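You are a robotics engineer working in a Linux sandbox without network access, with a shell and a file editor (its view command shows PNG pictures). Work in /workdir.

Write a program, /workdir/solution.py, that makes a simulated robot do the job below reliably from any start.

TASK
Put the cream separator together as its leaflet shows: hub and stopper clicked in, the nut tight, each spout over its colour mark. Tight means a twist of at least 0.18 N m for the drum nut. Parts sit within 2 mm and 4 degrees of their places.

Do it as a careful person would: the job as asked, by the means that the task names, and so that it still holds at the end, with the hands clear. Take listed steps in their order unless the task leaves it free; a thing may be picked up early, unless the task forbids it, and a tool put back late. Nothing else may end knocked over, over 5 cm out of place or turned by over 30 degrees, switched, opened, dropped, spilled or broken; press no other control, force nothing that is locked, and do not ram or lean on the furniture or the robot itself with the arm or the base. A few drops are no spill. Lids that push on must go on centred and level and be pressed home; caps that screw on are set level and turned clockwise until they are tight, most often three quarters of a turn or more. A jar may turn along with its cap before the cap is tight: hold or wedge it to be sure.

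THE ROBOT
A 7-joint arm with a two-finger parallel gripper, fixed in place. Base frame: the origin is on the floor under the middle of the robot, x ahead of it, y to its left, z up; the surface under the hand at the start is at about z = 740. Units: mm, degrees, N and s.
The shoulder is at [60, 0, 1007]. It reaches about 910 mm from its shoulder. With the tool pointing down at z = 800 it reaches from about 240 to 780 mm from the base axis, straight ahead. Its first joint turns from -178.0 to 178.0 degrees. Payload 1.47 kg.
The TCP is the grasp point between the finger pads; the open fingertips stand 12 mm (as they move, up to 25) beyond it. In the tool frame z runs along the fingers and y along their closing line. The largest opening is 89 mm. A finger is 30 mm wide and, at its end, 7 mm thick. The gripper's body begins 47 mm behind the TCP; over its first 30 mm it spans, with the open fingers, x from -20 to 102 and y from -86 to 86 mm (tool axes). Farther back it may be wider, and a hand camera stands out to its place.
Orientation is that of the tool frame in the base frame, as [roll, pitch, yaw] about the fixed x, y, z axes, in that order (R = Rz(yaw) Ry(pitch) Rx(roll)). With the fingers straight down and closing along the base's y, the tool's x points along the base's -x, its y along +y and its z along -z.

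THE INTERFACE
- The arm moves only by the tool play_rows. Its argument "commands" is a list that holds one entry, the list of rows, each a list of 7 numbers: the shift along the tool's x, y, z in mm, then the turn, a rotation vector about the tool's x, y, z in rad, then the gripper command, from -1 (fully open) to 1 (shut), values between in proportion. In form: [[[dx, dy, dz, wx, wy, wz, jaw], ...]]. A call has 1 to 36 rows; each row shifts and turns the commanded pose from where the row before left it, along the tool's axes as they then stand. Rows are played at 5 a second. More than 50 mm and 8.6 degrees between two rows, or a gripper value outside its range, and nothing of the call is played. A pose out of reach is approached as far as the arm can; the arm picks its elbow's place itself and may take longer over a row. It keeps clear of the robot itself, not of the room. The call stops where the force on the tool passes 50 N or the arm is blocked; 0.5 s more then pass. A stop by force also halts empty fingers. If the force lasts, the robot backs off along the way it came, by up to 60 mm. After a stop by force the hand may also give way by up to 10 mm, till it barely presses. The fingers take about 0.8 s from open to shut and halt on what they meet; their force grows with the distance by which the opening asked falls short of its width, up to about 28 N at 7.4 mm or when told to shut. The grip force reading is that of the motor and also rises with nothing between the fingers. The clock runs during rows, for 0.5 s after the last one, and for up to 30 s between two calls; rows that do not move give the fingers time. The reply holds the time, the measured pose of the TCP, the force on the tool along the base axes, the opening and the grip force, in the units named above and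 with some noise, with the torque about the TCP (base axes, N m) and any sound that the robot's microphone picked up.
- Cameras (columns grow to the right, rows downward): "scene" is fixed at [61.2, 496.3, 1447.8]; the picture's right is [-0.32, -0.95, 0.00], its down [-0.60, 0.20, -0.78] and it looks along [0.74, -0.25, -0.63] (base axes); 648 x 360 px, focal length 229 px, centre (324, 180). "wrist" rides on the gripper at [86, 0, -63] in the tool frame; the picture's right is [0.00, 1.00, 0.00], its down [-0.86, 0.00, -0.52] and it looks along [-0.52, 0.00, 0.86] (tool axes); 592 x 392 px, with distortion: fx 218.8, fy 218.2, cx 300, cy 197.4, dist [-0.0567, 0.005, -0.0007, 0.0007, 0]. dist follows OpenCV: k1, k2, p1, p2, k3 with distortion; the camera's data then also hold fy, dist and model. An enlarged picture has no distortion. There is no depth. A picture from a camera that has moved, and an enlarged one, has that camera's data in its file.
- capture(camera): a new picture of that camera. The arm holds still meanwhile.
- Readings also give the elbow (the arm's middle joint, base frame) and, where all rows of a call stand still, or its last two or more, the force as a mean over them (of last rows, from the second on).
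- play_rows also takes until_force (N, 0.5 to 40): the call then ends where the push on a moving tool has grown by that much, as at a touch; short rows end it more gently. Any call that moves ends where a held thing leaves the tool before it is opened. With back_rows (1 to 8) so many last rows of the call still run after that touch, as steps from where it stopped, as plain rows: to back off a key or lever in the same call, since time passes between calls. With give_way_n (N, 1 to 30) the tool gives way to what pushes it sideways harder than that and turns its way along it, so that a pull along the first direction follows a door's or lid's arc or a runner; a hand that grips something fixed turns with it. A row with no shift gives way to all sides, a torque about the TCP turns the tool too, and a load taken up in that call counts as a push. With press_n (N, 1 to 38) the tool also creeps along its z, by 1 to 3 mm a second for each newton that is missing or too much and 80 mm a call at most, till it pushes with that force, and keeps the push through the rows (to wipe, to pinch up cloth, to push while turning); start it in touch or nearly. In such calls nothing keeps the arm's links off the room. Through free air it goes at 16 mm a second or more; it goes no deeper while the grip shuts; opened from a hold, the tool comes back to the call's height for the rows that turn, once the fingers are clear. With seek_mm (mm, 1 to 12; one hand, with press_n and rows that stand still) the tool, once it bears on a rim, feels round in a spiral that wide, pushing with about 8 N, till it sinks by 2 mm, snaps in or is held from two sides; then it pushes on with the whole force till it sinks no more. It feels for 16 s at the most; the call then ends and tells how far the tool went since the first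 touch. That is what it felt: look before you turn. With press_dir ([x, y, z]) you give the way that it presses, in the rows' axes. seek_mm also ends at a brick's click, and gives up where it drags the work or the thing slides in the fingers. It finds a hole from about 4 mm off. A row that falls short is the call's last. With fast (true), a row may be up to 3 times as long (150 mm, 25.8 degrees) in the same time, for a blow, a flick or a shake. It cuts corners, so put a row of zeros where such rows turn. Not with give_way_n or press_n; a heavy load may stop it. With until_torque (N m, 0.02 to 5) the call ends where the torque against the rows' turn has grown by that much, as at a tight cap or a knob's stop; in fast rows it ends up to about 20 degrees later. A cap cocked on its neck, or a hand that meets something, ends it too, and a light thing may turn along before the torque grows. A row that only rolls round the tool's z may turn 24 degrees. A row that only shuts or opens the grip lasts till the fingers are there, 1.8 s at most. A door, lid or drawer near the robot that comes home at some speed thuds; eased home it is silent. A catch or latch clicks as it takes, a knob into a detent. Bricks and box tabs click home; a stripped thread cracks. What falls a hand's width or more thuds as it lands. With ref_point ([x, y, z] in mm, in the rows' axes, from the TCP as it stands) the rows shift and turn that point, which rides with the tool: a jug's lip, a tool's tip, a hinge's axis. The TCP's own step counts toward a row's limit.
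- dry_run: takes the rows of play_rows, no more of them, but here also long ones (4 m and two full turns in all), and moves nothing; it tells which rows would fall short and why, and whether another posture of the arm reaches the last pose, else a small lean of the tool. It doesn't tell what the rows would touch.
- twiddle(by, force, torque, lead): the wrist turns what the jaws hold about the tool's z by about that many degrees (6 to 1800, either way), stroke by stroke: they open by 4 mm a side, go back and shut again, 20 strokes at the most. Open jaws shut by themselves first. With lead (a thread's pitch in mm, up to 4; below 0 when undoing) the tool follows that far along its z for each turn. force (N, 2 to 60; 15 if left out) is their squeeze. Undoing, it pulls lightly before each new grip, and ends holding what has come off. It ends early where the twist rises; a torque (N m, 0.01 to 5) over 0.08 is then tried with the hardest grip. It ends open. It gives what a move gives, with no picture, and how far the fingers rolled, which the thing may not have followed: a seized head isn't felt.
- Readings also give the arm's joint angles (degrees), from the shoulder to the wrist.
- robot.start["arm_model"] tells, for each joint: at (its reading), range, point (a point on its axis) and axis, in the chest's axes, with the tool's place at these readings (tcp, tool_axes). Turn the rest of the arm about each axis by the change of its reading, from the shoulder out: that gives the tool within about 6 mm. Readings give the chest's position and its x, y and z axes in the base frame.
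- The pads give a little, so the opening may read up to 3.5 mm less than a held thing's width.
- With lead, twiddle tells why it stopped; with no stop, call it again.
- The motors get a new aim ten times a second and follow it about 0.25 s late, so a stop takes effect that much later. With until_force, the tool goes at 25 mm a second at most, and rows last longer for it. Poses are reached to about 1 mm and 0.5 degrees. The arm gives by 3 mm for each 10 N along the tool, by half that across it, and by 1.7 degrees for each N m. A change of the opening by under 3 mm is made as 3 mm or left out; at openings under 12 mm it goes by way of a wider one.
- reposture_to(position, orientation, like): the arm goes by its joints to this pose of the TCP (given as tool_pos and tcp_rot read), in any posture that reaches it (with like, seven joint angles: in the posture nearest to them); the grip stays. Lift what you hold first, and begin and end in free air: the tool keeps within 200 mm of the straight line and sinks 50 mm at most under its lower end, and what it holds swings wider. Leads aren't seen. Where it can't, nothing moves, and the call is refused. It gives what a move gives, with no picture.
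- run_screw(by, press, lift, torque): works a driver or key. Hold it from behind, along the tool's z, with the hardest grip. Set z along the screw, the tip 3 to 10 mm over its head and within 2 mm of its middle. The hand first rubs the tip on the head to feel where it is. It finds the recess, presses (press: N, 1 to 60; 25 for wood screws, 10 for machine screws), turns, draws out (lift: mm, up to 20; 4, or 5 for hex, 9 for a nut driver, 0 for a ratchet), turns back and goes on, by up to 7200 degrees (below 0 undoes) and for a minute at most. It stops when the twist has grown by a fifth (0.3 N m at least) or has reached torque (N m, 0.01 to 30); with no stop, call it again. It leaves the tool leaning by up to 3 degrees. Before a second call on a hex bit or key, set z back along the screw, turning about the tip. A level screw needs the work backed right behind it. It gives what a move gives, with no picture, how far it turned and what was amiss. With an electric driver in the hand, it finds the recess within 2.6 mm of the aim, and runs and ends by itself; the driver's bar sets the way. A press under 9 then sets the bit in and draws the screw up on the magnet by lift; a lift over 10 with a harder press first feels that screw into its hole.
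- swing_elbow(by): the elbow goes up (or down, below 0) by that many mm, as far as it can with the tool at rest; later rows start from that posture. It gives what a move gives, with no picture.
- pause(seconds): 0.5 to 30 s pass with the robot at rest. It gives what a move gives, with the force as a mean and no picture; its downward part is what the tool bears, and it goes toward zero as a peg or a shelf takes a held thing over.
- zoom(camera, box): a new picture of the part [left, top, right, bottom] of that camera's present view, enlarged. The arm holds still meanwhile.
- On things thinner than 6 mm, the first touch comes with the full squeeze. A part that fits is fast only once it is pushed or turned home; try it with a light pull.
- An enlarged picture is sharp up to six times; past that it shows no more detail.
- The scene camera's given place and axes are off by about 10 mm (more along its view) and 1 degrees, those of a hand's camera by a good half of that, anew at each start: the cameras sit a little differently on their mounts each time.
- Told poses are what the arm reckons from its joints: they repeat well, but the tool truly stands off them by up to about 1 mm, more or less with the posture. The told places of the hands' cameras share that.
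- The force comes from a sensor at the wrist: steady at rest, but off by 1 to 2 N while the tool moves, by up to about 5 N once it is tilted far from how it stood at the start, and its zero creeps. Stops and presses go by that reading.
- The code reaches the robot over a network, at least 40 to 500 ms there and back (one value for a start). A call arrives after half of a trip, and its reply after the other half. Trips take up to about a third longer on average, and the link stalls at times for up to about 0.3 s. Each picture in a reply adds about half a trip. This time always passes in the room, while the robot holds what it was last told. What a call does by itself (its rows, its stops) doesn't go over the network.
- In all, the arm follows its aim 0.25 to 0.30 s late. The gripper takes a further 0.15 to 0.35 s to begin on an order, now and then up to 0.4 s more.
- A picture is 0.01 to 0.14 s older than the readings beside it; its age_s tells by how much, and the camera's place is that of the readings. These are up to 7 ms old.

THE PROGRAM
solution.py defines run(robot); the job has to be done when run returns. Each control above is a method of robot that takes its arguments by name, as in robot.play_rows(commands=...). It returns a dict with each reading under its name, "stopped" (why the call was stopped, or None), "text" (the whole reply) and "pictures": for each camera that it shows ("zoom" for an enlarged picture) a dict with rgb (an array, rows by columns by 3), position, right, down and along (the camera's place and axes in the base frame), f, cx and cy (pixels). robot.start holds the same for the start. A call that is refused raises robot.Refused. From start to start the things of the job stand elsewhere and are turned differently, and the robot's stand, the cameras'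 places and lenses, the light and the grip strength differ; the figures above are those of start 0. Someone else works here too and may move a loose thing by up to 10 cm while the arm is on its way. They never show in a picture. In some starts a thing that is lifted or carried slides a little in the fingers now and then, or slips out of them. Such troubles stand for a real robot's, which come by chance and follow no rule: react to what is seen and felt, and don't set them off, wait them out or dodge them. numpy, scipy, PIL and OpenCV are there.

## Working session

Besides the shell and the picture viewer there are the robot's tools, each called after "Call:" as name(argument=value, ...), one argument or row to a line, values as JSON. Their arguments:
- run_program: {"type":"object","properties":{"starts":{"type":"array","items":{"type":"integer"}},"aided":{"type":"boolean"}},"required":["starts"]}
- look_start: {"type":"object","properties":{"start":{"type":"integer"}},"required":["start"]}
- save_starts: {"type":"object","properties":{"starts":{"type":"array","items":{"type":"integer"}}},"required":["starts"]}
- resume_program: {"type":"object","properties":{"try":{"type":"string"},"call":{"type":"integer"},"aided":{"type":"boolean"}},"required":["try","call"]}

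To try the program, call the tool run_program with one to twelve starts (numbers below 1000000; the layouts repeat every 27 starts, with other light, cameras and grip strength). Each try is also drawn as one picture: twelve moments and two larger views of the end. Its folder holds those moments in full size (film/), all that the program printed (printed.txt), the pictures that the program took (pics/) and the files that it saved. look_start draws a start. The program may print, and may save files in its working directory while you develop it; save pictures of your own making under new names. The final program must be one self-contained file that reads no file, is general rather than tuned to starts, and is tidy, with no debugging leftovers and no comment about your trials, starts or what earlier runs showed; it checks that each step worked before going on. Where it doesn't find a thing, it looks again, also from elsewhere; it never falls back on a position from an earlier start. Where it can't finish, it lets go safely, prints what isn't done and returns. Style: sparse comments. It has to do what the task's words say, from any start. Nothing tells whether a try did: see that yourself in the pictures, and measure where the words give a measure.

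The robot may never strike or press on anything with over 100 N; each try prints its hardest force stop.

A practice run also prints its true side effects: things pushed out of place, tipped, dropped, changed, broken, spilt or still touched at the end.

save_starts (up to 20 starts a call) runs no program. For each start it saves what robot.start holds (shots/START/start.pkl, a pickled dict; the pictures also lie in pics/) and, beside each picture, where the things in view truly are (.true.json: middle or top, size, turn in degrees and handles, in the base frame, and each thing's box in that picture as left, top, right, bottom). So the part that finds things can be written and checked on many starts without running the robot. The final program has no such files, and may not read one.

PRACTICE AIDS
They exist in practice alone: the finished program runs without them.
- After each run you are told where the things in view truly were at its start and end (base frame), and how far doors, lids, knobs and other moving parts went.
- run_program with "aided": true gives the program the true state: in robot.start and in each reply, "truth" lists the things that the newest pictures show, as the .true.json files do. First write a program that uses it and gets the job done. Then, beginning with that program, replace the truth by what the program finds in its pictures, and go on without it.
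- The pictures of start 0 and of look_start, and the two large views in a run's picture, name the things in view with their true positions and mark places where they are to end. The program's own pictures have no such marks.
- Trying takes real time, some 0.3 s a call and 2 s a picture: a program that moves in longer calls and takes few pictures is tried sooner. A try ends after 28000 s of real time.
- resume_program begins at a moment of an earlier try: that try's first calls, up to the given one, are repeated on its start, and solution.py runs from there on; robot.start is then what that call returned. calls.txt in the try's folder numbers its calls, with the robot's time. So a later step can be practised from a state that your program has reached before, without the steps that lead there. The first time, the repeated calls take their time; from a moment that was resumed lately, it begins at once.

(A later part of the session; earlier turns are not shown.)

```bash
cd /workdir; cat src/h_worker.py
```

```text
# ---------------------------------------------------------------- moving about and looking

class Mishap(Exception):
    """Something is not as it was taken to be; the step can be tried again."""


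class Stuck(Exception):
    """The job can't go on."""


def slant(toward, degrees):
    """A direction that points down, tipped toward a bearing."""
    return heading(toward) * np.sin(np.radians(degrees)) - UP * np.cos(np.radians(degrees))


def around(centre, reach, height=0.):
    return centre + np.vstack([heading(np.arange(0, 360, 30.)) * reach + UP * z for z in (0, height)])


class Worker:
    def __init__(self, robot):
        self.robot, self.arm, self.camera = robot, Arm(robot), Camera(robot.start)
        self.kinematics = self.arm.kinematics
        self.scene = Scene(self.kinematics.shoulder)
        self.held, self.grip, self.shots, self.last_seen = None, None, [], {}

    def azimuth(self, point):
        return bearing(point - self.scene.shoulder)

    def effort(self, poses, *others):
        """Joint angles for the poses and what it costs to get there, and to the poses beside them."""
        q, cost = self.kinematics.reach(poses)
        cost = cost + np.abs(q - self.arm.joints) @ [.5, .2, 0, .2, .3, .3, .35]
        for beside in others:
            cost += .5 * self.kinematics.solve([b.p for b in beside], [b.R for b in beside], q)[1]
        return q, cost

    def choose(self, poses, costs=0., least=20., ample=45., opening=None):
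        room = Room(self.scene)
        q, effort = self.effort(poses)
        best, _ = cheapest(costs + effort, lambda i: crowding(min(room.gaps(
            poses[i], opening or self.arm.opening, self.held, self.kinematics.links(q[i]))), least, ample))
        if best is None:
            raise Mishap('there is no room for the hand')
        return poses[best]

    def open_to(self, opening):
        """Sets the empty fingers' opening, rising first to where they meet nothing."""
        arm, room = self.arm, Room(self.scene)
        widths = np.linspace(arm.opening, opening, 5)[1:]
        rise = next((z for z in range(0, 120, 15)
                     if all(room.gaps(arm.pose.shifted(UP * z), width)[0] > 1 for width in widths)), 0)
        if rise:
            arm.shift(UP * rise)
        arm.grip(opening)

    def check_hold(self):
        """If the load is gone, opens the fingers, as they may have closed on something else."""
        arm = self.arm
        if self.held and 'left the tool' in (arm.stopped or ''):
            arm.rest(4)
        if self.held and arm.opening < .45 * self.grip.width:
            shape, self.held = self.held.shape, None
            arm.grip(self.grip.parting)
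            back = (self.last_seen[shape] - arm.pose.p) * [1, 1, 0]
            self.last_seen[shape] = arm.pose.p + unit(back) * min(norm(back), 80)
            raise Mishap(f'the {shape.name} slipped out of the fingers')

    def route(self, goal):
        """A way to the goal on which the joints turn evenly, raised where it passes over things."""
        arm, room = self.arm, Room(self.scene)
        end = self.kinematics.reach([goal])[0][0]
        count = int(max(norm(goal.p - arm.pose.p) / 25, np.abs(end - arm.joints)[4:].max() / .13,
                        abs(wrap(self.azimuth(goal.p) - self.azimuth(arm.pose.p))) / 3)) + 2
        t = np.linspace(0, 1, count)[:, None]
        q = arm.joints + t * (end - arm.joints)
        p, R, links, _ = self.kinematics.forward(q)
        sag = np.linspace(arm.pose.p[2], goal.p[2], count) - p[:, 2]
        p += ((1 - t) * (arm.pose.p - p[0]) + t * (goal.p - p[-1])) * [1, 1, 0] + UP * sag[:, None]
        R[0], R[-1] = arm.pose.R, goal.R

        def gap(i, lift=0):
            return min(room.gaps(Pose(p[i] + UP * lift, R[i]), arm.opening, self.held, links[i] + UP * (sag[i] + lift)))

        way = np.r_[0, np.cumsum(norm(np.diff(p, axis=0)) + 100 * norm(np.diff(R[..., 0], axis=0)))]
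        need = np.minimum(np.minimum(gap(0) + .3 * way, gap(-1) + .3 * (way[-1] - way)), 26) - 1
        lifts = np.array([next((z for z in range(0, 330, 15) if gap(i, z) >= need[i]), 0) for i in range(count)])
        last = gap(-1)
        z = np.pad(np.where(lifts > 0, p[:, 2] + lifts, 0), 1)
        z = np.maximum(p[:, 2], np.max([z[:-2], z[1:-1], z[2:]], 0))
        p[:, 2] = np.minimum(np.maximum.accumulate(z), np.maximum.accumulate(z[::-1])[::-1])
        for _ in range(5):
            far = ~np.isfinite(self.kinematics.solve(p, R, q)[1]) & (norm((p - self.scene.shoulder)[:, :2]) > 550)
            if not far.any():
                break
            p[far] -= 10 * heading(self.azimuth(p[far]))
        return [Pose(*pose) for pose in zip(p, R)] + [goal], end, last

    def travel(self, goal):
        arm = self.arm
        for attempt in range(4):
            path, joints, gap = self.route(goal)
            path.reverse()
            slow = 1
            while gap < 35 and slow < len(path) and norm(path[slow].p - goal.p) < 35 - gap:
                slow += 1
            if gap >= 35:
                arm.move(*path[::-1], step=36.)
            elif arm.move(*path[:slow - 1:-1], step=36.):
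                arm.feel(*path[slow - 1::-1], force=8., step=5.)
            self.check_hold()
            off = max(norm(arm.pose.p - goal.p), 2 * angle(arm.pose.R.T, goal.R.T).max())
            if off < 3:
                return
            if arm.stopped and 'force' in arm.stopped:
                arm.shift(UP * 30)
                raise Mishap('the hand met something on its way')
            if attempt and arm.shift(UP * 80):
                arm.jump(goal.shifted(UP * 80), joints)
        raise Mishap('the arm does not get there')

    def photo(self, points=None):
        height, width = self.camera.picture['rgb'].shape[:2]
        box = [0, 0, width, height] if points is None else self.camera.box(self.arm.pose, points)
        view = View(self.robot.zoom(camera='wrist', box=box)['pictures']['zoom'], self.camera, self.arm.opening)
        self.shots.append((self.arm.pose, view.told))
        return view

    def in_sight(self, tool, points):
        """The share of the points that the camera would see from that pose of the tool."""
        eye, load = tool * self.camera.mount, tool * self.held.pose
        x, y, z = eye.local(points).T
        hidden = boxes_block(hand_boxes(self.arm.opening)[:13], tool.local(points), self.camera.mount.p)
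        hidden |= self.held.shape.blocks(load.local(points), load.local(eye.p))
        return np.mean((np.abs(x) < 1.1 * z) & (np.abs(y) < .8 * z) & ~hidden)

    def look(self, points, along, distance=270., aim=(0, -.2), yaw=None):
        """Brings the camera to see the points along about that direction, and takes a picture."""
        target, mount, poses, costs = (points.min(0) + points.max(0)) / 2, self.camera.mount, [], []
        while self.held and aim[1] > -.65 and not self.in_sight(Pose(), mount([[0, 300 * aim[1] + 60, 300]])):
            aim = 0, aim[1] - .15
        for turned, pitch, more in product(range(0, 360, 15), range(-30, 70, 10), (0, 50, 110)):
            R = tool_down(turned, pitch)
            eye = Pose(R=R) * mount
            ray = eye.R @ unit([*aim, 1])
            poses.append(Pose(target - (distance + more) * ray - eye.p, R))
            cost = (angle(ray, along) / 8) ** 2 + more / 20 + (0 if yaw is None else (wrap(turned - yaw) / 20) ** 2)
            for shape, pose in self.scene.tower[::4]:
                if norm((pose.p - target)[:2]) > 90:
                    line = np.linspace(target, target - distance * ray, 12) - pose.p
                    cost += 3 * np.any((norm(line[:, :2]) < 90) & (line[:, 2] < shape.height))
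            costs.append(cost)
        if not self.held and self.arm.jaw > -1:
            self.open_to(FULLY_OPEN)
        self.travel(self.choose(poses, np.array(costs), 35., 60.))
        return self.photo(points)

    def scan(self, spots, sides=(-70, 70), reach=125.):
        views = []
        for side in sides:
            views += [self.look(around(spot, reach, 30), slant(self.azimuth(spot) + side, 20)) for spot in spots]
            spots = spots[::-1]
        return views

    def sweep(self, azimuths, height):
        """Wide pictures of the table, looking out from the robot."""
        views = []
        for azimuth in sorted(azimuths, key=lambda azimuth: abs(azimuth - self.azimuth(self.arm.pose.p))):
            pose = Pose(at_height(self.scene.shoulder, height) + 450 * heading(azimuth), tool_down(azimuth, 36))
            if self.arm.jump(pose, self.kinematics.reach([pose])[0][0]):
                views.append(self.photo())
        return views

    def get_bearings(self):
        """Finds the boards and the housing, and on the housing the camera's true place."""
        scene, views = self.scene, []
        grid, overview = level_grid(at_height(scene.shoulder, MAT), 800), SceneView(self.robot.start, self.camera)
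        green = grid[colour_share('green', [overview], grid, 9) > .5]
        middle = self.azimuth(np.vstack([green, self.arm.pose.p]).mean(0))
        for spread, height in (24, 1030), (12, 1075), (32, 1060):
            views += self.sweep([middle - spread, middle, middle + spread], height)
            if not views:
                continue
            self.camera.balance(views)
            views += self.sweep([self.azimuth(board.p) for board in find_boards(views, scene.shoulder)], height + 20)
            boards = find_boards(views, scene.shoulder)
            if boards:
                found = [thing for view in views for thing in find_housing(view, (boards[0].p + boards[1].p) / 2, 400)]
                if found:
                    break
        else:
            raise Stuck('the boards and the housing were not found')
        scene.lay_out(boards, views)
        self.align_camera(max(found, key=lambda thing: thing.score * thing.views[0].scale(thing.middle)).pose.p)
        self.arm.offset = self.camera.register(self.shots)
        self.arm.rest()
        scene.lay_out(find_boards(views, scene.shoulder) or boards, views)

    def align_camera(self, spot):
        stations = [(-130, 15, 230, (.45, -.3)), (-80, 25, 200, (-.5, -.25)), (-30, 20, 300, (.7, -.45)),
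                    (10, -10, 190, (0, -.1)), (50, 25, 290, (-.7, -.4)), (95, 5, 210, (0, -.45)),
                    (140, 20, 240, (.3, -.1))]
        sightings = []
        for _ in range(6):
            for yaw, tip, distance, aim in stations:
                yaw += self.azimuth(spot)
                view = self.look(around(at_height(spot, TABLE), 100, 100), slant(yaw + 180, tip), distance, aim, yaw)
                for thing in find_housing(view, spot, 130):
                    sightings.append((view, view.pose.local(thing.pose((0, 0, 90)))))
                    spot = thing.pose.p
            stations.reverse()
            if len(sightings) >= 6:
                spot, errors = calibrate(self.camera, sightings[-9:])
                far = [view for (view, _), error in zip(sightings[-9:], errors) if error < 2.2]
                if len(far) > .8 * len(errors):
                    if self.align_closely(spot, far):
                        return
                    sightings = []
        raise Stuck('the housing could not be measured')

    def align_closely(self, spot, far):
        """Adds views from as near as the work is done; tells whether the housing stood still for them."""
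        near = []
        for yaw in (-135, -45, 45, 135)[::1 if self.arm.joints[6] > 0 else -1]:
            self.travel(Pose(spot + UP * 130, tool_down(self.azimuth(spot) + yaw)))
            near.append(self.photo(around(spot + UP * 90, 62)))
        self.scene.base = Pose(refine_camera(self.camera, far + near, spot))
        return all(judge(HOUSING, self.scene.base, [view], (), 1., (.2, .2, .2, .1)).score > .25 for view in near)

    def survey(self, shapes, sides=(-70, 70), lost=()):
        """Looks over the whole table for the shapes; takes what it finds as the loose things."""
        scene = self.scene
        left, right = scene.boards
        spots = [left((x, y, 0)) for x, y in ((-105, -100), (-105, 115), (105, -100), (105, 115))]
        spots += [(left((0, 150, 0)) + right((0, 150, 0))) / 2]
        spots += [right((x, y, 0)) for x, y in ((-95, 110), (-95, -95), (105, 110), (105, -95))]
        views = self.scan(spots, sides)
        scene.boards = find_boards(views, scene.shoulder) or scene.boards
        self.place_tower(views_of(scene.tower[0], views), 8.)
        scene.loose, scene.unknown_top = [], None
        self.take_in(shapes, views, level_grid(at_height((left.p + right.p) / 2, TABLE + 6), 620), lost)
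        scene.place_boards(views)
        return views

    def search(self, shapes, spot, sides):
        """Looks around a spot for the shapes, and adds what it finds to the loose things."""
        spot = at_height(spot, TABLE + 6)
        self.take_in(shapes, self.scan([spot], sides, 140.), level_grid(spot, 200), shapes)

    def take_in(self, shapes, views, grid, lost):
        """Adds what the views show of the shapes to the loose things; doubtful finds get a second look."""
        scene, ghosts = self.scene, []
        for _ in range(3):
            found, shapes = detect(shapes, views, grid, scene.others() + ghosts, lost, scene.on_table(grid)), []
            scene.loose += found
            for thing in found:
                sunk = Room(scene).clearance(thing.cloud, box_distance) < -3
                doubtful = sunk or thing.shape in lost or thing.score < .5 or len(thing.views) < 2
                if scene.drawn(thing) or (doubtful and not self.look_again(thing)):
                    scene.loose.remove(thing)
                    ghosts.append(thing)
                    shapes.append(thing.shape)

    def look_again(self, thing):
        """Measures a thing from a further side, as one picture tells its distance badly; tells whether it is there."""
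        (shape, pose), others = thing, self.scene.others(thing)
        ray = unit(thing.middle - thing.views[0].pose.p)
        view = self.look(around(thing.middle, shape.extent + 25), slant(bearing(ray) + 120, 15), 210.)
        thing.views = views = [view] + thing.views[:2]
        nearest = best_of([judge(shape, pose.shifted(d * ray), views, others) for d in range(-18, 19, 6)])
        thing.pose = settle(nearest, views, others, tries=10).pose
        if self.scene.drawn(thing) or any(other.shape is shape and thing.overlaps(other) for other in others):
            return False
        return judge(shape, thing.pose, [view], others, 2., (1, 1, 1, 2)).score > .36

    def search_tower(self, shape, height):
        """Looks for a part that hangs on the tower or lies in it; it can't be lower on the axis than its seat."""
        scene, things = self.scene, []
        points = around(scene.base.p + UP * 70, 50 + shape.radius, scene.top - 70 + shape.height)
        views = [self.look(points, slant(self.azimuth(scene.base.p) + side, 25), 230.) for side in (125, -125)]
        self.place_tower(views)
        for level in np.arange(scene.top, scene.ring[1].p[2] + scene.ring[0].height - 40, -20):
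            grid = level_grid(scene.base.p + UP * level, 48)
            for guess in guesses(shape, views, grid, {0, 25, 50, *shape.rests, *shape.falls}, 3):
                things.append(settle(guess, views, scene.others(), ()))
        lowest = height + 6 * (shape is DISC)
        return [thing for thing in things if thing.score > .48 and not scene.under_seat(thing, lowest)]

    def place_tower(self, views, reach=3., others=()):
        """Brings the tower's place up to date; tells whether it showed there."""
        scene = self.scene
        starts = [scene.base] + [scene.base.shifted(heading(a) * reach) for a in range(0, 360, 90) if reach > 3]
        slack = (10, 10, .02, .01, .01) if reach > 3 else (.6, .6, .03, .01, .01)
        pose, share = max((fit(scene.showing, start, views, 3., slack, [*scene.loose, *others]) for start in starts),
                          key=lambda result: result[1])
        if share > .25:
            scene.base = Pose(at_height(pose.p, scene.base.p[2]))
        return share > .25

    def gauge(self, turned=180):
        """Measures the tower's parts across two lines of sight, as that is where a picture is most exact."""
        scene = self.scene
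        for _ in range(3):
            toward = self.azimuth(scene.base.p) + turned
            sides = sorted((toward - 45, toward + 45), key=lambda side: heading(side) @ self.arm.pose.p)
            points = around(scene.base.p, 85, scene.top)
            views = [self.look(points, slant(side, 38), 200 + scene.top / 2) for side in sides]
            if self.place_tower(views) and self.place_parts(views) and self.place_parts(views):
                return views
            self.find_tower()
        raise Stuck('the housing could not be measured')

    def as_shown(self, view):
        """The tower's place in one picture, which is off by a little and differently in each posture of the arm."""
        scene = self.scene
        across = unit(np.cross(UP, view.pose.p - scene.base.p))
        fits = [fit(scene.showing, scene.base.shifted(d * across), [view], 2.5, (2, 2, .02, .01, .01), scene.loose)
                for d in (0, -2.5, 2.5)]
        return Pose(max(fits, key=lambda result: result[1])[0].p)

    def place_parts(self, views):
        scene, things, moves = self.scene, self.scene.others(), []
        across = np.array([unit(np.cross(UP, view.pose.p - scene.base.p)) for view in views])
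        shifts = [self.as_shown(view).p - scene.base.p for view in views]
        for thing in things[len(scene.loose):]:
            others = [other for other in things if other is not thing]
            fits = [judge(thing.shape, thing.pose.shifted(shift), [view], others, 2.5, (2, 2, .02, .01))
                    for view, shift in zip(views, shifts)]
            seen = np.sum([found.pose.p - thing.pose.p for found in fits] * across, 1)
            sure = min(found.score for found in fits) > .17
            moves.append(np.linalg.solve(across.T @ across + .02 * np.eye(3), seen @ across) if sure else None)
        if moves[0] is None:
            return False
        scene.base = scene.base.shifted(moves[0])
        for (shape, place), move in zip(scene.showing, moves):
            if shape in ROAMING and move is not None:
                place.p += move - moves[0]
        return True

    def find_tower(self):
        """Looks for the housing afresh, with all that is on it."""
        scene = self.scene
        spot, top = scene.base.p, scene.top
        for side in (180, 90, -90, 0):
            view = self.look(around(spot, 170, top), slant(self.azimuth(spot) + side, 15), 330.)
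            shape, place = max(scene.showing, key=lambda part: (part[0].radius > 50, part[1].p[2]))
            for guess in guesses(shape, [view], level_grid(spot + place.p + UP * 4, 150), (0,), 3):
                scene.base = Pose(at_height(guess.middle, spot[2]), scene.base.R)
                if self.place_tower([view], 8.):
                    return
            scene.base = Pose(spot, scene.base.R)
        raise Stuck('the housing is no longer to be found')
```

```bash
cd /workdir; cat src/i_job.py | head -420
```

```text
# ---------------------------------------------------------------- the job

STEPS = [(HUB, 84), (GASKET, 92), *((DISC, 94 + 5 * i) for i in range(5)), (NECKED, 119), (HOOD, 96), (NUT, 150),
         (SKIM, 90), (CREAM, 126), (CHAMBER, 162), (FLOAT, 171), (BOWL, 188), (STOPPER, 198.5)]
# How far above its seat a part may be let go, and the push with which it is set down.
RELEASE = {HUB: (11, 7), GASKET: (2.5, 3), DISC: (None, 3), NECKED: (None, 3), HOOD: (2.5, 6), NUT: (11.5, 4),
           FLOAT: (5, 3), STOPPER: (8, 5)}
PRESSED = HUB, NUT, STOPPER
HOUSING_RIM, STEM_LEDGE, STEM_TOP = 96, 132, 164
TWIST, LEAST_TWIST = .32, .24
NUT_OPENING, CHUTE_WIDTH = 44., 19.8
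EARLY_TOUCH = .8  # the fingers feel a top this much higher than the camera sees it


def stance(shape, tool):
    """How a part stands to its seat when let go: the gasket tilts, to keep the fingers off the hub's stem."""
    if shape is not GASKET:
        return Pose()
    out = unit(tool.p * [1, 1, 0])
    return Pose().turned(turn(np.cross(UP, out), 28), out * shape.radius).shifted(-.5 * out)


class Job(Worker):
    def __init__(self, robot):
        super().__init__(robot)
        self.steps, self.marks, self.shunned = list(STEPS), {}, []
        self.as_taken, self.placed, self.twist = None, False, 0.

    # ------------------------------------------------------------ planning

    def find_mark(self, wanted):
        """Finds the bearing of a spout's mark, from as near its front as may be; anew if the housing was moved."""
        scene, turns = self.scene, [0, 180, 90, -90, 30, 210, 120, -60]
        past_chute = 22 * any(shape.has_chute for shape, _ in scene.built)
        for squint in range(24, 64, 5):
            if wanted in self.marks and norm(self.marks[wanted][0] - scene.base.p) < 6:
                return
            views, past_chute = self.gauge(turns.pop(0)), -past_chute
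            bases = [self.as_shown(view) for view in views]
            for shape, side in (SKIM, 225), (CREAM, 135):
                found = mark_bearing(shape.colour, views, bases, scene.loose + scene.tower[1:])
                if found is not None:
                    turns.insert(0, found + side + past_chute - self.azimuth(scene.base.p))
                    if min(abs(wrap(found - bearing(view.pose.p - scene.base.p))) for view in views) < squint:
                        self.marks[shape] = scene.base.p, found
        raise Stuck(f'the mark for the {wanted.name} was not found')

    def seat(self, shape, height):
        """Where a part belongs: in the ring beneath it, and as near the housing's axis as that allows."""
        ring = self.scene.ring[1].p
        p = self.scene.base.p + at_height(ring * (.6 if shape.radius > 50 else 1), height)
        return Pose(p, turn(UP, self.marks[shape][1]) if shape.has_chute else np.eye(3))

    def seats(self, shape, height):
        if shape.has_chute:
            self.find_mark(shape)
            return [self.seat(shape, height)]
        return [self.seat(shape, height) * Pose(R=turn(UP, yaw)) for yaw in range(0, 360, 20)]

    def best_seat(self, shape, grip, tool, seats, room, costs=0.):
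        """The tool's pose for setting down a part held that way, and its cost."""
        poses = [seat * stance(shape, tool) * tool for seat in seats]
        q, effort = self.effort(poses, [pose.shifted(UP * 90) for pose in poses])
        if shape:
            slope = angle(poses[0](self.camera.mount.p) - seats[0].p, UP)
            effort += crowding(85 - slope, 0, 30)
        lift = UP * {DISC: 6, NECKED: 6, NUT: 8, FLOAT: 1, GASKET: 3}.get(shape, 0)

        def extra(i):
            links, shifts = self.kinematics.links(q[i]), (lift, -55 * poses[i].axis)
            gap, floor = np.min([room.gaps(poses[i].shifted(d), grip.parting, links=links + d) for d in shifts], 0)
            return crowding(gap, -2, 4) + crowding(floor, -9, -2)

        best, cost = cheapest(effort + costs, extra)
        return None if best is None else poses[best], cost

    def plan(self, thing, seats=()):
        """The best way to take the thing, such that it can also be set on one of the seats."""
        nested = any(shape is DISC and norm(pose.p - thing.pose.p) < 8 for shape, pose in self.scene.others(thing))
        ways = [way for way in grasps(thing) if not nested or way.reach <= 4]
        room, cloud, known = Room(self.scene, thing), thing.cloud, {}
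        sunk = room.clearance(cloud, box_distance)
        sunk = max(sunk, -2) * (sunk < 2.5)
        tools = [thing.pose * way.tool for way in ways]
        q, costs = self.effort(tools, [t.shifted(UP * 50) for t in tools], [t.shifted(-55 * t.axis) for t in tools])
        for pose in self.shunned:
            costs += [6 * (norm(t.p - pose.p) < 15 and abs(t.R[:, 1] @ pose.R[:, 1]) > .95) for t in tools]

        def extra(i):
            grip, shut = ways[i].grip, tools[i]
            tool = shut.shifted(shut.axis * (finger_tip(grip.width) - finger_tip(grip.opening)))
            floor = min(room.floor(tool.shifted(-d * tool.axis), grip.opening) for d in (0, 5, 10, 16))
            floor = min(floor, room.floor(shut, grip.width)) - sunk
            cost = crowding(floor, -1.6, -.3) if grip.shallow else crowding(floor, -.5, 3)
            if cost < np.inf:
                gap, floor = room.gaps(tool, grip.opening, links=self.kinematics.links(q[i]))
                cost += crowding(min(gap, floor + 9, room.gaps(shut, grip.width)[0] + 2), 0, 7)
            if cost < np.inf:
                cost += crowding(Room.nearest(cloud, tool, hand_boxes(grip.opening)), 1, 3)
                cost += crowding(Room.nearest(cloud, shut, hand_boxes(grip.width)), -2.5, -2)
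                approach = [room.gaps(tool.shifted(-d * tool.axis), grip.opening) for d in (25, 55)]
                cost += crowding(np.min(approach), 0, 7)
            if seats and cost < np.inf:
                local = ways[i].tool
                key = i if thing.shape.has_chute else (grip, *np.round([*local.R[2], local.p[2], norm(local.p)], 2))
                if key not in known:
                    known[key] = self.best_seat(thing.shape, grip, local, seats, room)[1]
                cost += known[key]
            return cost

        best, cost = cheapest(costs + [way.cost for way in ways], extra)
        return (None if best is None else ways[best]), cost

    # ------------------------------------------------------------ taking

    def locate(self, shape):
        """The loose thing of that shape that is best taken next, searching for it if need be."""
        scene = self.scene
        wanted = [step[0] for step in self.steps]
        for attempt in range(6):
            missing = list((Counter(wanted) - Counter(thing.shape for thing in scene.loose)).elements())
            if shape not in missing or (attempt > 3 and missing.count(shape) < wanted.count(shape)):
                return max((thing for thing in scene.loose if thing.shape is shape),
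                           key=lambda thing: thing.middle[2] - .02 * norm(thing.middle - scene.base.p))
            spot = self.last_seen.get(shape)
            if attempt < 2 and spot is not None:
                self.search(missing, spot, (0, 180) if attempt else (-70, 70))
            elif attempt == 2 and spot is not None:
                scene.loose += sorted(self.search_tower(*self.steps[0]), key=lambda thing: thing.score)[-1:]
            elif 3 <= attempt < 5:
                self.survey(wanted, (-70, 70) if attempt == 3 else (0, 180), missing)
        raise Stuck(f'the {shape.name} was not found')

    def forget(self, thing):
        self.scene.loose.remove(thing)
        self.last_seen[thing.shape] = thing.middle

    def confirm(self, thing):
        """Looks at the thing from where the hand is; tells how far it was from where it was thought."""
        view = self.photo(np.vstack([thing.cloud, around(thing.middle, thing.shape.extent + 15)]))
        others = self.scene.others(thing)
        levels = () if thing.middle[2] > TABLE + 80 else (TABLE, MAT, MAT + 8)
        now = settle(thing, [view], others, levels, 16)

        def distance(to):
            turned = min(angle(to.pose.axis, thing.pose.axis) / 2, 6 / (to.score + .01))
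            return max(norm(to.middle - thing.middle), turned)

        moved = distance(now)
        if now.score < .33 or moved > 12:
            self.forget(thing)
            raise Mishap(f'the {thing.shape.name} is not where it was')
        if now.pose.tilt > 1 and thing.views and moved < 6:
            both = settle(now, [view] + thing.views[:2], others, levels, 6)
            if judge(now.shape, both.pose, [view], others, 1., (.3, .3, .3, .5)).score > .88 * now.score:
                now = both
        now.pose = Room(self.scene, thing).grounded(now, unit(view.pose.p - now.middle))
        if now.shape.has_chute:
            aim_chute(now, [view] + thing.views[:2] * int(moved < 3), others)
        thing.views, moved = [view] + thing.views * int(moved < 6), distance(now)
        thing.pose = now.pose
        return moved

    def pick(self, thing, seats=(), choosy=False):
        """Takes the thing and lifts it; False if there is no way to, or, when choosy, only a poor one."""
        arm = self.arm
        for _ in range(4):
            way, cost = self.plan(thing, seats)
            if way is None or (choosy and cost > 18 and self.plan(thing)[1] < cost - 12):
                return False
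            if abs(arm.opening - way.grip.opening) > 3:
                self.open_to(way.grip.opening)
            self.travel(thing.pose * way.tool * Pose(-55 * UP))
            if self.confirm(thing) < 2:
                break
        self.close_on(thing, way)
        self.forget(thing)
        held = arm.pose.inverse() * thing.pose
        self.hold(thing.shape, held.shifted(-Y_AXIS * (held * way.tool).p[1]), way.grip)
        arm.ease_off(UP, 12, 30)
        self.check_hold()
        if arm.popped or not way.grip.fits(arm.opening):
            arm.feel(arm.pose.shifted(-UP * 42))
            self.let_go()
            raise Mishap(f'the {thing.shape.name} did not come away cleanly')
        return True

    def hold(self, shape, pose, grip):
        self.held, self.as_taken, self.grip = Thing(shape, pose), pose, grip

    def close_on(self, thing, way):
        grip, tool = way.grip, thing.pose * way.tool
        arm, axis = self.arm, tool.axis
        growth = finger_tip(grip.width) - finger_tip(grip.opening)
        touched = arm.feel(tool.shifted(-7 * axis), force=4., step=4.)
        if not touched:
            arm.move(tool.shifted(-7 * axis))
            touched = arm.feel(tool.shifted(axis * (growth + 1.5) * grip.shallow), step=1.2)
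        short = (tool.p - arm.pose.p) @ axis + growth
        if not touched or short < 2 + way.reach - .7 * grip.reaches[-1]:
            if touched and not grip.shallow:
                arm.shift(-axis * growth)
            arm.grip(0)
            if grip.fits(arm.opening):
                return
            arm.grip(grip.opening)
        arm.shift(-55 * axis)
        self.shunned.append(tool)
        self.forget(thing)
        raise Mishap(f'the fingers did not get round the {thing.shape.name}')

    def lift_out(self, disc):
        """Takes a hemmed-in disc by spreading the fingers' lowest corners in its bore; False if there is no way to."""
        arm, corner = self.arm, Pose((15, 0, -finger_tip(0)))
        if disc.shape not in (DISC, NECKED) or disc.pose.tilt > 40 or disc.middle[2] > TABLE + 80:
            return False

        def in_bore(R):
            return Pose(disc.pose((0, 0, disc.shape.height - BORE.reaches[0])), R) * corner

        self.open_to(BORE.opening)
        ways = [swing(UP, disc.pose.axis) @ tool_down(yaw, BORE.lean) for yaw in range(0, 360, 15)]
        R = self.choose([in_bore(R).shifted(UP * 12) for R in ways], 0., 4., 12.).R
        self.travel(in_bore(R) * Pose(-55 * UP))
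        self.confirm(disc)
        over = in_bore(R).shifted(disc.pose.axis * 12)
        arm.feel(over, force=4., step=4.)
        arm.trim(over)
        arm.feel(in_bore(R), step=1.5)
        arm.grip(BORE.width)
        self.forget(disc)
        self.hold(disc.shape, arm.pose.inverse() * disc.pose, BORE)
        arm.ease_off(UP, 12, 40)
        if not self.sight_held(self.photo((arm.pose * self.held.pose)(disc.shape.cloud))):
            self.let_go()
            raise Mishap(f'the {disc.shape.name} did not come along')
        return True

    def in_the_way(self, thing):
        """Loose things near the thing, the nearest first, each with whether it lies on it."""
        rows, own = [], thing.cloud[::2]
        for other in self.scene.loose:
            if other is not thing and norm(other.middle - thing.middle) < other.shape.extent + thing.shape.extent + 30:
                d = other.cloud[::2, None] - own
                rise = d[norm(d[..., :2]) < 2.5][:, 2]
                rows.append((norm(d).min(), other, np.sum(rise > 0) > 2 * np.sum(rise < 0) + 1))
        return [(other, on) for gap, other, on in sorted(rows, key=lambda row: row[0]) if gap < 30]

    def set_aside(self, thing, seats=()):
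        """Moves the thing to where there is room, turned so that it can be taken to the seats."""
        if not (self.pick(thing) or self.lift_out(thing)):
            return False
        self.lay_down(seats)
        return True

    def resting_places(self):
        """The poses in which the held part could be left on the table, and their costs."""
        scene, (shape, own), places, costs = self.scene, self.held, [], []
        back = unit(own.axis * own.axis[2] - UP + 1e-6 * X_AXIS)
        rests = shape.rests + HALFWAY.get(shape, ()) * int(own.axis[2] > -.6)
        for rest, yaw in product(np.radians(rests), range(0, 360, 30)):
            R = turn(UP, yaw) @ swing(own.axis * np.cos(rest) + back * np.sin(rest), UP) @ own.R
            for place, free in scene.free_places(shape, R) if (R @ own.R.T)[2, 2] < -.2 else ():
                cost = norm(place.p - self.arm.pose.p) / 150 + 8 * (1 - free / 45) ** 2
                cost += ((norm((place.p - scene.shoulder)[:2]) - 520) / 90) ** 2
                if rest:
                    cost += 3 + min(rest, 1.35) ** 7 * (shape in HALFWAY)
                    cost += (wrap(bearing(-place.axis) - self.azimuth(place.p)) / 90) ** 2
                places.append(place)
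                costs.append(cost)
        order = np.argsort(costs)[:1500]
        return [places[i] for i in order], np.array(costs)[order]

    def lay_down(self, seats=()):
        scene, shape = self.scene, self.held.shape
        self.sight_held(self.photo((self.arm.pose * self.held.pose)(shape.cloud)))
        own, room, choices = self.held.pose, Room(scene), []
        places, costs = self.resting_places()
        while places and len(choices) < 12 and not (choices and choices[-1][0] < 12):
            goal = self.best_seat(None, self.grip, own.inverse(), places, room, costs)[0]
            if goal is None:
                break
            laid = Thing(shape, goal * own)
            on_rim = shape in (DISC, NECKED) and laid.pose.tilt > 20
            choices.append((self.plan(laid, seats)[1] if seats and not on_rim else 0, goal, laid, on_rim))
            costs += [9 * (norm(at.p - laid.pose.p) < 70 and angle(at.axis, laid.pose.axis) < 20) for at in places]
        if not choices:
            raise Stuck(f'there is no room to lay down the {shape.name}')
        _, goal, laid, on_rim = min(choices, key=lambda choice: choice[0])
        self.travel(goal.shifted(UP * 20))
        self.arm.feel(goal.shifted(-UP * 3), force=2.5)
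        self.check_hold()
        if not on_rim:
            scene.loose.append(laid)
        elif laid.pose.tilt > 60:
            self.roll_down(laid.pose)
        self.let_go()

    def roll_down(self, pose):
        """Lets a disc that stands on its rim turn between the fingers till it can only fall upright."""
        tilts = np.radians(np.linspace(pose.tilt, 45, 6))[:, None]
        arc = DISC.radius * (np.sin(tilts) * UP - np.cos(tilts) * heading(bearing(pose.axis)))
        self.arm.feel(*(self.arm.pose.shifted(p - arc[0] - 1.5 * UP) for p in arc), force=28., step=1.5)

    def let_go(self):
        arm, shape = self.arm, self.held.shape
        self.last_seen[shape], self.held = (arm.pose * self.held.pose)(shape.middle), None
        arm.grip(self.grip.parting)
        arm.ease_off(UP if shape is GASKET else -arm.pose.axis, 20, 35)

    # ------------------------------------------------------------ putting on

    def sight_held(self, view):
        """Brings the held part's place in the fingers up to date; tells whether it showed there."""
        tool, (shape, pose) = view.tool, self.held
        pose, pads, others = tool * pose, tool((0, 0, finger_tip(self.grip.width) - 5)), self.scene.others()
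        slack = (6, 3 if self.grip.radius else .4, 6, 8)
        best = polish(shape, pose, [view], others, slack, tool.R)
        if best.score < .58 and self.grip is not BORE:
            down = unit(tool.axis - UP)
            slid = [start.turned(turn(tool.R[:, 1], a), pads).shifted(d * down)
                    for start, slides in ((pose, (0, 6)), (tool * self.as_taken, range(0, 26, 5)))
                    for a in range(-30, 31, 10) for d in slides]
            slid = best_of([judge(shape, start, [view], others, 3., slack, tool.R) for start in slid])
            slid = polish(shape, slid.pose, [view], others, slack, tool.R, 10)
            best = slid if slid.score > 1.1 * best.score else best
        if best.score > .25:
            if shape.has_chute:
                aim_chute(best, [view], others, 6.)
            self.held.pose = tool.inverse() * best.pose
        return best.score > .25

    def goal(self, height):
        """The tool's pose that sets the held part on its seat, turning it no more than needed."""
        shape, pose = self.held
        seat, tilt = self.seat(shape, height), stance(shape, pose.inverse())
        now = self.arm.pose * pose * tilt.inverse()
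        return Pose(seat.p, seat.R if shape.has_chute else swing(now.axis, UP) @ now.R) * tilt * pose.inverse()

    def sight(self, height):
        """Sees the held part and the tower in one picture."""
        shape, pose = self.held
        if not self.grip.fits(self.arm.opening):
            self.lay_down()
            raise Mishap(f'the {shape.name} slid in the fingers')
        rim = around(self.scene.base.p + UP * max(height, HOUSING_RIM), 62)
        view = self.photo(np.vstack([(self.arm.pose * pose)(shape.cloud), rim]))
        self.sight_held(view)
        return self.place_tower([view], others=[(shape, self.arm.pose * self.held.pose)])

    def viewpoint(self, over):
        """A pose near the one over the tower from which the hand and its load do not hide the tower's rim."""
        shape, place = self.scene.ring
        rim = around(self.scene.base(place((0, 0, shape.height))), shape.girth[-2])
        back = unit(over.R @ self.camera.mount.R[:, 1] * [1, 1, 0])
        poses = [over.shifted(back * d) for d in range(0, 151, 25)]
        costs = [12 * (1 - self.in_sight(pose, rim)) ** 2 + norm(pose.p - over.p) / 40 for pose in poses]
        return poses[np.argmin(costs + .3 * np.minimum(self.kinematics.reach(poses)[1], 99))]

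    def carry_over(self, height):
        """Brings the held part over the tower; returns how far above its seat it then is."""
        scene, shape = self.scene, self.held.shape
        above = 26 if shape in (FLOAT, STOPPER) else max(scene.top - height + 12, 22)
        checked = False
        for _ in range(4):
            before = self.held.pose
            goal, _ = self.best_seat(shape, self.grip, before.inverse(), self.seats(shape, height), Room(scene))
            if goal is None:
                break
            self.travel(self.viewpoint(goal.shifted(UP * (above + 25))))
            if not self.sight(height) and not checked:
                self.gauge()
                checked = True
            elif angle(before.axis, self.held.pose.axis) < 6:
                return above
        self.lay_down()
        raise Mishap(f'the {shape.name} lay badly in the fingers')

    def line_up(self, height, above):
        """Looks and corrects until the held part is straight over its seat."""
        arm = self.arm
        for looks in range(5):
            goal = self.goal(height).shifted(UP * above)
            off = max(norm(goal.p - arm.pose.p), angle(goal.R.T, arm.pose.R.T).max())
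            if looks and off < 2.5:
                break
            if arm.feel(goal, force=5., step=5.):
                arm.shift(UP * 10)
            self.check_hold()
            self.sight(height)

    def put_on(self, height):
        shape = self.held.shape
        above = self.carry_over(height)
        for spread in (1.1, 2, 3):
            self.line_up(height, above)
            if shape.radius > 50:
                self.line_up(height, 15)
            if self.lower(height, spread * (1.8 if shape in (HUB, STOPPER) else 1)):
                return self.let_go()
            self.arm.shift(UP * 10)
        self.arm.shift(UP * above)
        self.lay_down()
        raise Mishap(f'the {shape.name} did not go on')

    def lower(self, height, spread):
        """Lowers the held part till it is near enough its seat; where it catches, tries beside."""
        arm, shape, goal = self.arm, self.held.shape, self.goal(height)
        enough, push = RELEASE.get(shape, (2.5, 3.5))
        if enough is None:
            enough, goal = STEM_LEDGE - height - 5, goal.shifted(UP * 5)
        bearings = (90, 270, 0, 180) if spread < 2 else (90, 270, 30, 210, 150, 330)
        for beside in (np.zeros(3), *(spread * heading(bearing(goal.R[:, 1]) + np.array(bearings)))):
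            aim = goal.shifted(beside)
            arm.move(Pose(at_height(aim.p, arm.aim.p[2]), aim.R))
            arm.feel(aim.shifted(-UP * (1 + push / 2)), force=push)
            self.check_hold()
            if arm.pose.p[2] - goal.p[2] < enough or not self.grip.fits(arm.opening):
```

```bash
cd /workdir; sed -n 420,800p src/i_job.py
```

```text
            if arm.pose.p[2] - goal.p[2] < enough or not self.grip.fits(arm.opening):
                return True
            arm.shift(UP * (3 + push / 2))
        return False

    # ------------------------------------------------------------ making sure

    def inspect(self, shape, height):
        """The part as it now sits on the tower, and whether that is right."""
        scene, seat = self.scene, self.seat(shape, height)
        points = np.vstack([seat(shape.cloud), around(seat.p, 62)])
        toward = bearing(seat.R[:, 0]) + 180 if shape.has_chute else self.azimuth(seat.p)
        views = [self.photo(points)]
        for side in (30, -60, None):
            self.place_tower(views[-1:], others=[(shape, seat)])
            seat, others = self.seat(shape, height), scene.others()
            raised = [seat.shifted(UP * z) for z in (0, 4, 9, 18)]
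            free = best_of([judge(shape, pose, views, others, 3., (5, 5, 8, 10)) for pose in raised])
            free = settle(free, views, others, (), 10)
            level = judge(shape, seat, views, others, 2.5, (3, 3, .05, .03))
            thing = level if level.score > .92 * free.score else free
            aimed = not shape.has_chute or aim_chute(thing, views, others)
            right = aimed and self.sits(thing, seat)
            if right or side is None:
                return thing, right
            views = views[-1:] + [self.look(points, slant(toward + side, 22), 220.)]

    @staticmethod
    def sits(thing, seat):
        """Whether the part is on its seat, or, if it has yet to be pressed or screwed home, ready for that."""
        d, shape = thing.pose.p - seat.p, thing.shape
        off, high, tilt = (2.5, RELEASE[shape][0] + 1, 9) if shape in PRESSED else (1.6, 1.6, 2.5)
        off += 2 * (shape in ROAMING)
        turned = shape.has_chute and angle(thing.pose.R[:, 0], seat.R[:, 0]) > 2.5
        return thing.score > .25 and norm(d[:2]) < off and -3 < d[2] < high and thing.pose.tilt < tilt and not turned

    def over_axis(self, level, opening, wrist=None):
        """Brings the upright hand over the tower with its finger ends at that level."""
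        arm, scene = self.arm, self.scene
        point = scene.base(at_height(scene.built[-1][1].p, level + finger_tip(opening)))
        poses = [Pose(point, tool_down(yaw)) for yaw in range(0, 360, 15)]
        costs = 0. if wrist is None else ((np.degrees(self.kinematics.reach(poses)[0][:, 6]) - wrist) / 30) ** 2
        pose = self.choose(poses, costs, -20., 10., opening)
        self.open_to(opening)
        self.travel(pose.shifted(UP * 15))
        arm.move(pose)
        return pose

    def touch(self, pose, level):
        """Feels down from the pose for a top that should be at the level; tells how much higher it is."""
        arm = self.arm
        aim = Pose(at_height(pose.p, self.scene.base.p[2] + level + finger_tip(arm.opening)), pose.R)
        if not arm.feel(aim.shifted(UP * 5), step=3.):
            arm.feel(aim.shifted(-UP * 4), step=1.)
        return arm.pose.p[2] - aim.p[2] - EARLY_TOUCH

    def press_home(self, level):
        """Presses a part's top till it clicks, giving way sideways so as not to drag the tower."""
        arm = self.arm
        pose = self.over_axis(level + 20, 0.)
        arm.rest(3)
        free = arm.force
        self.touch(pose, level)
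        for _ in range(24):
            arm.rest(2)
            force = arm.force - free
            if force[2] > (12 if arm.clicks else 41):
                break
            step = (np.r_[np.clip(.17 * force[:2], -1, 1), -1.6] + .3 * heading(self.azimuth(pose.p))) @ arm.pose.R
            arm.play([[*step, 0, 0, 0, arm.jaw]])
        arm.move(pose.shifted(UP * 10), step=4.)
        if arm.clicks:
            return True
        arm.move(pose)
        high = self.touch(pose, level)
        arm.move(pose)
        return -1.5 < high < .5

    def reseat_hub(self):
        """Presses the hub home again if it was heard to come off its spindle."""
        arm = self.arm
        if arm.popped and self.scene.top == STEM_TOP:
            arm.clicks = 0
            if not self.press_home(STEM_TOP):
                raise Mishap('the hub does not go home')
        arm.popped = False

    def stacked(self, level):
        """Feels on both sides of the stem whether the discs stand as high as they should."""
        pose = self.over_axis(self.scene.top + 14, 22.)
        for _ in range(3):
            high = self.touch(pose, level)
            if high < 1.6:
                break
            self.arm.feel(self.arm.pose.shifted(-UP * 6), force=7.)
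            self.arm.shift(UP * 12)
            pose = Pose(pose.p, pose.R @ turn(UP, -60 * np.sign(self.arm.joints[6])))
            self.arm.move(pose)
        self.arm.move(pose)
        return high

    def centre_gasket(self, height):
        """Works the gasket toward the middle of the hub's flange; tells whether it lies flat around the step there."""
        scene = self.scene
        for near in (1.1, 1.1, 1.1, 1.3, 1.5, 1.5):
            seat = self.seat(GASKET, height)
            view = self.look(around(seat.p, 62), slant(self.azimuth(seat.p) + 180, 18), 190.)
            if not self.place_tower([view], others=[(GASKET, seat)]):
                self.gauge()
                continue
            seat = self.seat(GASKET, height)
            riding = [seat.shifted(d * heading(a) + .9 * UP) for d in (2, 4, 6.5, 9, 12) for a in range(0, 360, 20)]
            others = scene.others()
            gasket = best_of([judge(GASKET, pose, [view], others, 1.5, (1, 1, .3, .8)) for pose in [seat] + riding])
            off = (gasket.pose.p - seat.p) * [1, 1, 0]
            if gasket.score < .4 or norm(off) < near:
                return gasket.score >= .4
            self.pinch_gasket(seat.p + 2 * UP, off)
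        return False

    def pinch_gasket(self, point, off):
        """Pinches the gasket and the flange beneath it into line, leaning to pass the stem."""
        arm, opening = self.arm, min(2 * GASKET.radius + 6 + max(2 * norm(off), 6), 86)
        ways = list(product((0, -15, 15, -30, 30), (-90, 90), (36, 42)))
        poses = [Pose(point, tool_down(bearing(off) + beside + side, lean)) * Pose(UP * (5 - finger_tip(opening)))
                 for beside, side, lean in ways]
        pose = self.choose(poses, np.array([(beside / 12) ** 2 for beside, _, _ in ways]), 0., 4., opening)
        self.open_to(opening)
        self.travel(pose.shifted(UP * 35))
        if not arm.feel(pose, step=3.):
            arm.grip(2 * GASKET.radius + .5)
            arm.grip(opening)
        arm.ease_off(UP, 20, 45)

    def true_up(self, part):
        """Brings a part onto the housing's axis, and by it the rings beneath; tells whether it is near enough."""
        (shape, place), bias = part, np.zeros(3)
        beneath = [at for ring, at in self.scene.built if ring.radius > 50 and shape not in (HOOD, FLOAT)]
        self.gauge()
        for _ in range(5):
            off = max([place.p, *(.62 * at.p for at in beneath)], key=lambda p: norm(p[:2]))
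            if norm(off[:2]) < .9:
                break
            out = unit(off * [1, 1, 0])
            aim = np.zeros(3) if off is place.p else -.5 * out
            self.nudge(shape, self.scene.base(at_height(aim - bias, place.p[2])), bearing(out))
            self.gauge()
            bias += .5 * out * (out @ (place.p - aim))
        return norm(place.p[:2]) < 1.7

    def nudge(self, shape, seat, off):
        """Closes the fingers on a part where it ought to be; a wide ring is only pushed, by the outer finger."""
        arm, grip = self.arm, GRIPS[shape][0]
        shut, radius = (13.5, shape.radius - 13.5 / 2) if grip.radius else (0, 0)
        point = seat + UP * (grip.height - 2 + finger_tip(grip.width))
        ways = list(product((0, -15, 15, -30, 30), (-90, 90)))
        poses = [Pose(point + radius * heading(off + beside), tool_down(off + beside + flip)) for beside, flip in ways]
        pose = self.choose(poses, np.array([(beside / 10) ** 2 for beside, _ in ways]), -2., 2., grip.opening + 2)
        self.open_to(grip.opening + 2)
        self.travel(pose.shifted(UP * 25))
        if not arm.feel(pose, step=3.):
            arm.trim(pose)
            arm.grip(shut)
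            arm.grip(grip.opening + 2)
        arm.ease_off(UP, 16, 40)

    def aim_spouts(self):
        """The rings may creep round while others are put on them: turns each spout back over its mark."""
        scene, disturbed = self.scene, False
        spouts = [part for part in scene.built if part[0].has_chute]
        for allowed in np.linspace(2, 3.4, 9):
            for shape, _ in spouts:
                self.find_mark(shape)
            views = self.gauge(self.marks[SKIM][1] + 225 - self.azimuth(scene.base.p))
            turned = [(place, self.sight_chute(shape, place, views)) for shape, place in spouts]
            astray = [(place, off) for place, off in turned if abs(off) > allowed]
            if astray:
                self.turn_spout(*astray[0])
            elif not disturbed:
                return
            else:
                self.true_up(scene.built[-1])
            disturbed = bool(astray)
        raise Stuck('the spouts do not stay over their marks')

    def sight_chute(self, shape, place, views):
        """Brings a spout's bearing up to date; tells how far it is from its mark's."""
        view = min(views, key=lambda view: angle(view.pose.p - self.scene.base.p, place.R[:, 0]))
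        spout = Thing(shape, self.as_shown(view) * place)
        others = [thing for thing in self.scene.others() if thing.shape is not shape]
        if not any(aim_chute(spout, [view], others, span) for span in (12., 60.)):
            raise Mishap(f'the chute of the {shape.name} does not show')
        place.R = spout.pose.R
        return wrap(bearing(place.R[:, 0]) - self.marks[shape][1])

    def turn_spout(self, place, off):
        """Pinches the chute where it ought to be, leaning out to pass the bowl."""
        arm, step = self.arm, np.clip(off, -11, 11)
        toward, opening = bearing(place.R[:, 0]) - step, 34 + 3.9 * abs(step)
        point = self.scene.base(at_height(96 * heading(toward), place.p[2] + 14))
        poses = [Pose(point, tool_down(toward, lean) @ turn(UP, flip)) * Pose(UP * (11 - finger_tip(opening)))
                 for lean, flip in product(range(-70, 1, 6), (0, 180))]
        pose = self.choose(poses, 0., 1., 6., opening)
        self.open_to(opening)
        self.travel(pose * Pose(-45 * UP))
        if not arm.feel(pose, step=3.):
            arm.trim(pose)
            arm.grip(CHUTE_WIDTH - .5)
            arm.grip(CHUTE_WIDTH + 14)
        arm.ease_off(-pose.axis, 20, 50)

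    def tighten(self, nut, height):
        """Screws the nut down, over again if it drags the hood aside; tells whether it is tight on the hood."""
        arm, hood = self.arm, self.scene.built[-2]
        self.reach_nut(min(nut.pose.p[2] - self.scene.base.p[2], height + 11), -70)
        arm.grip(0)
        arm.play([[0, 0, 0, 0, 0, np.radians(10), arm.jaw]] * 12, press_n=5, until_torque=.3)
        for allowed in (1.35, 1.35, 1.5, 1.7, np.inf):
            tight = any((self.run_down() or runs > 1) and self.holds_twist(height) for runs in range(7))
            self.leave_nut()
            self.gauge()
            if not tight or norm(hood[1].p[:2]) < allowed:
                break
            self.reach_nut(height, 60)
            arm.grip(0)
            arm.play([[0, 0, 0, 0, 0, np.radians(-10), arm.jaw]] * 12)
            self.leave_nut()
            self.true_up(hood)
            self.reach_nut(height, -70)
        pose = self.over_axis(self.scene.top + 8, 23.)
        high = self.touch(pose, height + NUT.height)
        arm.move(pose)
        return tight and abs(high) < 2

    def reach_nut(self, level, wrist):
        pose = self.over_axis(self.scene.top + 8, NUT_OPENING, wrist)
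        self.arm.feel(Pose(at_height(pose.p, self.scene.base.p[2] + level + 3 + finger_tip(2 * NUT.radius)), pose.R))

    def leave_nut(self):
        self.arm.grip(NUT_OPENING)
        self.arm.shift(UP * 30)

    def run_down(self):
        """Spins the nut with a light grip; tells whether it met its seat."""
        self.arm.note(self.robot.twiddle(by=1800, force=10, torque=.07, lead=1.5))
        return bool(self.arm.stopped)

    def holds_twist(self, height):
        """Turns the nut on, a degree at a time, till it bears the twist."""
        arm, self.twist = self.arm, 0.
        self.leave_nut()
        self.reach_nut(height, -70)
        arm.rest(3)
        free = arm.twist
        arm.grip(0)
        for _ in range(40):
            arm.play([[0, 0, 0, 0, 0, np.radians(1), arm.jaw]])
            self.twist = max(self.twist, arm.twist - free)
            if self.twist > TWIST:
                break
        return self.twist > LEAST_TWIST

    def finish(self, thing, height):
        if thing.shape is NUT:
            return self.tighten(thing, height)
        if thing.shape in PRESSED and not self.press_home(height + thing.shape.height):
            return False
        return thing.shape not in ROAMING or self.true_up(self.scene.built[-1]) or thing.shape is STOPPER

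    def secure(self, shape, height):
        """Finishes the part that was put on and counts it to the tower; where it sits wrong, it is loose again."""
        scene, place = self.scene, Pose(UP * height)
        high = self.stacked(height + shape.height) if shape in (DISC, NECKED) else None
        if self.centre_gasket(height) if shape is GASKET else high is not None and -2.6 < high < 2:
            scene.built.append((shape, place))
            return True
        thing, right = self.inspect(shape, height)
        if shape in ROAMING:
            place = Pose(at_height(thing.pose.p - scene.base.p, height), swing(thing.pose.axis, UP) @ thing.pose.R)
        if right and shape not in (GASKET, DISC) and not (shape is NECKED and high > 0):
            scene.built.append((shape, place))
            try:
                right = self.finish(thing, height)
            finally:
                scene.built.pop()
            if right:
                scene.built.append((shape, place))
                return True
        things = [thing] * (thing.score > .3 and not scene.under_seat(thing, height))
        if not things or thing.score < .5:
            things += self.search_tower(shape, height)
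        if things:
            scene.loose.append(best_of(things))
        return False

    # ------------------------------------------------------------ the steps

    def attempt(self, shape, height, choosy):
        seats = self.seats(shape, height)
        if self.held and self.held.shape is not shape:
            self.lay_down()
        if not self.held:
            self.reseat_hub()
        if not self.held and not self.placed:
            thing = self.locate(shape)
            near = self.in_the_way(thing)
            for other, on in near:
                if on and self.set_aside(other):
                    return False
            if not self.pick(thing, seats, choosy):
                if not (self.set_aside(thing, seats) or any(self.set_aside(other) for other, _ in near)):
                    self.forget(thing)
                    raise Mishap(f'there is no way to take the {shape.name}')
                return False
        if not self.placed:
            self.arm.clicks, loose = 0, len(self.scene.loose)
            try:
                self.put_on(height)
            finally:
                over_tower = norm((self.arm.pose.p - self.scene.base.p)[:2]) < shape.radius + 45
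                self.placed = over_tower and not self.held and len(self.scene.loose) == loose
        self.reseat_hub()
        secured, self.placed = self.secure(shape, height), False
        if not secured:
            raise Mishap(f'the {shape.name} does not sit right')
        return True

    def mount(self, shape, height):
        for tries in range(12):
            try:
                if self.attempt(shape, height, tries % 3 == 0):
                    return
            except (Mishap, self.robot.Refused) as mishap:
                print(f'Trying again: {mishap}.')
        raise Stuck(f'the {shape.name} could not be put on')

    def persist(self, step, *details):
        """Does a step, over again after a mishap."""
        for _ in range(3):
            try:
                return step(*details)
            except (Mishap, self.robot.Refused) as mishap:
                print(f'Trying again: {mishap}.')
        return step(*details)

    def assemble(self):
        self.persist(self.get_bearings)
        self.persist(self.survey, [shape for shape, _ in self.steps])
        while self.steps:
            self.mount(*self.steps[0])
            self.steps.pop(0)
        self.persist(self.aim_spouts)

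    def withdraw(self):
        """Lays down what is still in the hand, and takes the hand clear."""
        arm = self.arm
        try:
            if self.held:
                self.lay_down()
        except (Stuck, Mishap) as trouble:
            print(f'Setting it down where it is: {trouble}.')
        if self.held:
            arm.feel(Pose(at_height(arm.pose.p, TABLE), arm.pose.R), step=4.)
            self.let_go()
        arm.grip(arm.opening + 8)
        arm.shift(UP * 60)


def run(robot):
    job = Job(robot)
    try:
        job.assemble()
        off, name = max((norm(place.p[:2]), shape.name) for shape, place in job.scene.built)
        print(f'Done: the nut bears {job.twist:.2f} N m; farthest off the axis is the {name}, by {off:.1f} mm.')
    except (Stuck, Mishap, robot.Refused) as trouble:
        left = ', '.join(shape.name for shape, _ in job.steps) or 'the check of the spouts'
        print(f'Stopped: {trouble}. Not done: {left}.')
    job.withdraw()
```

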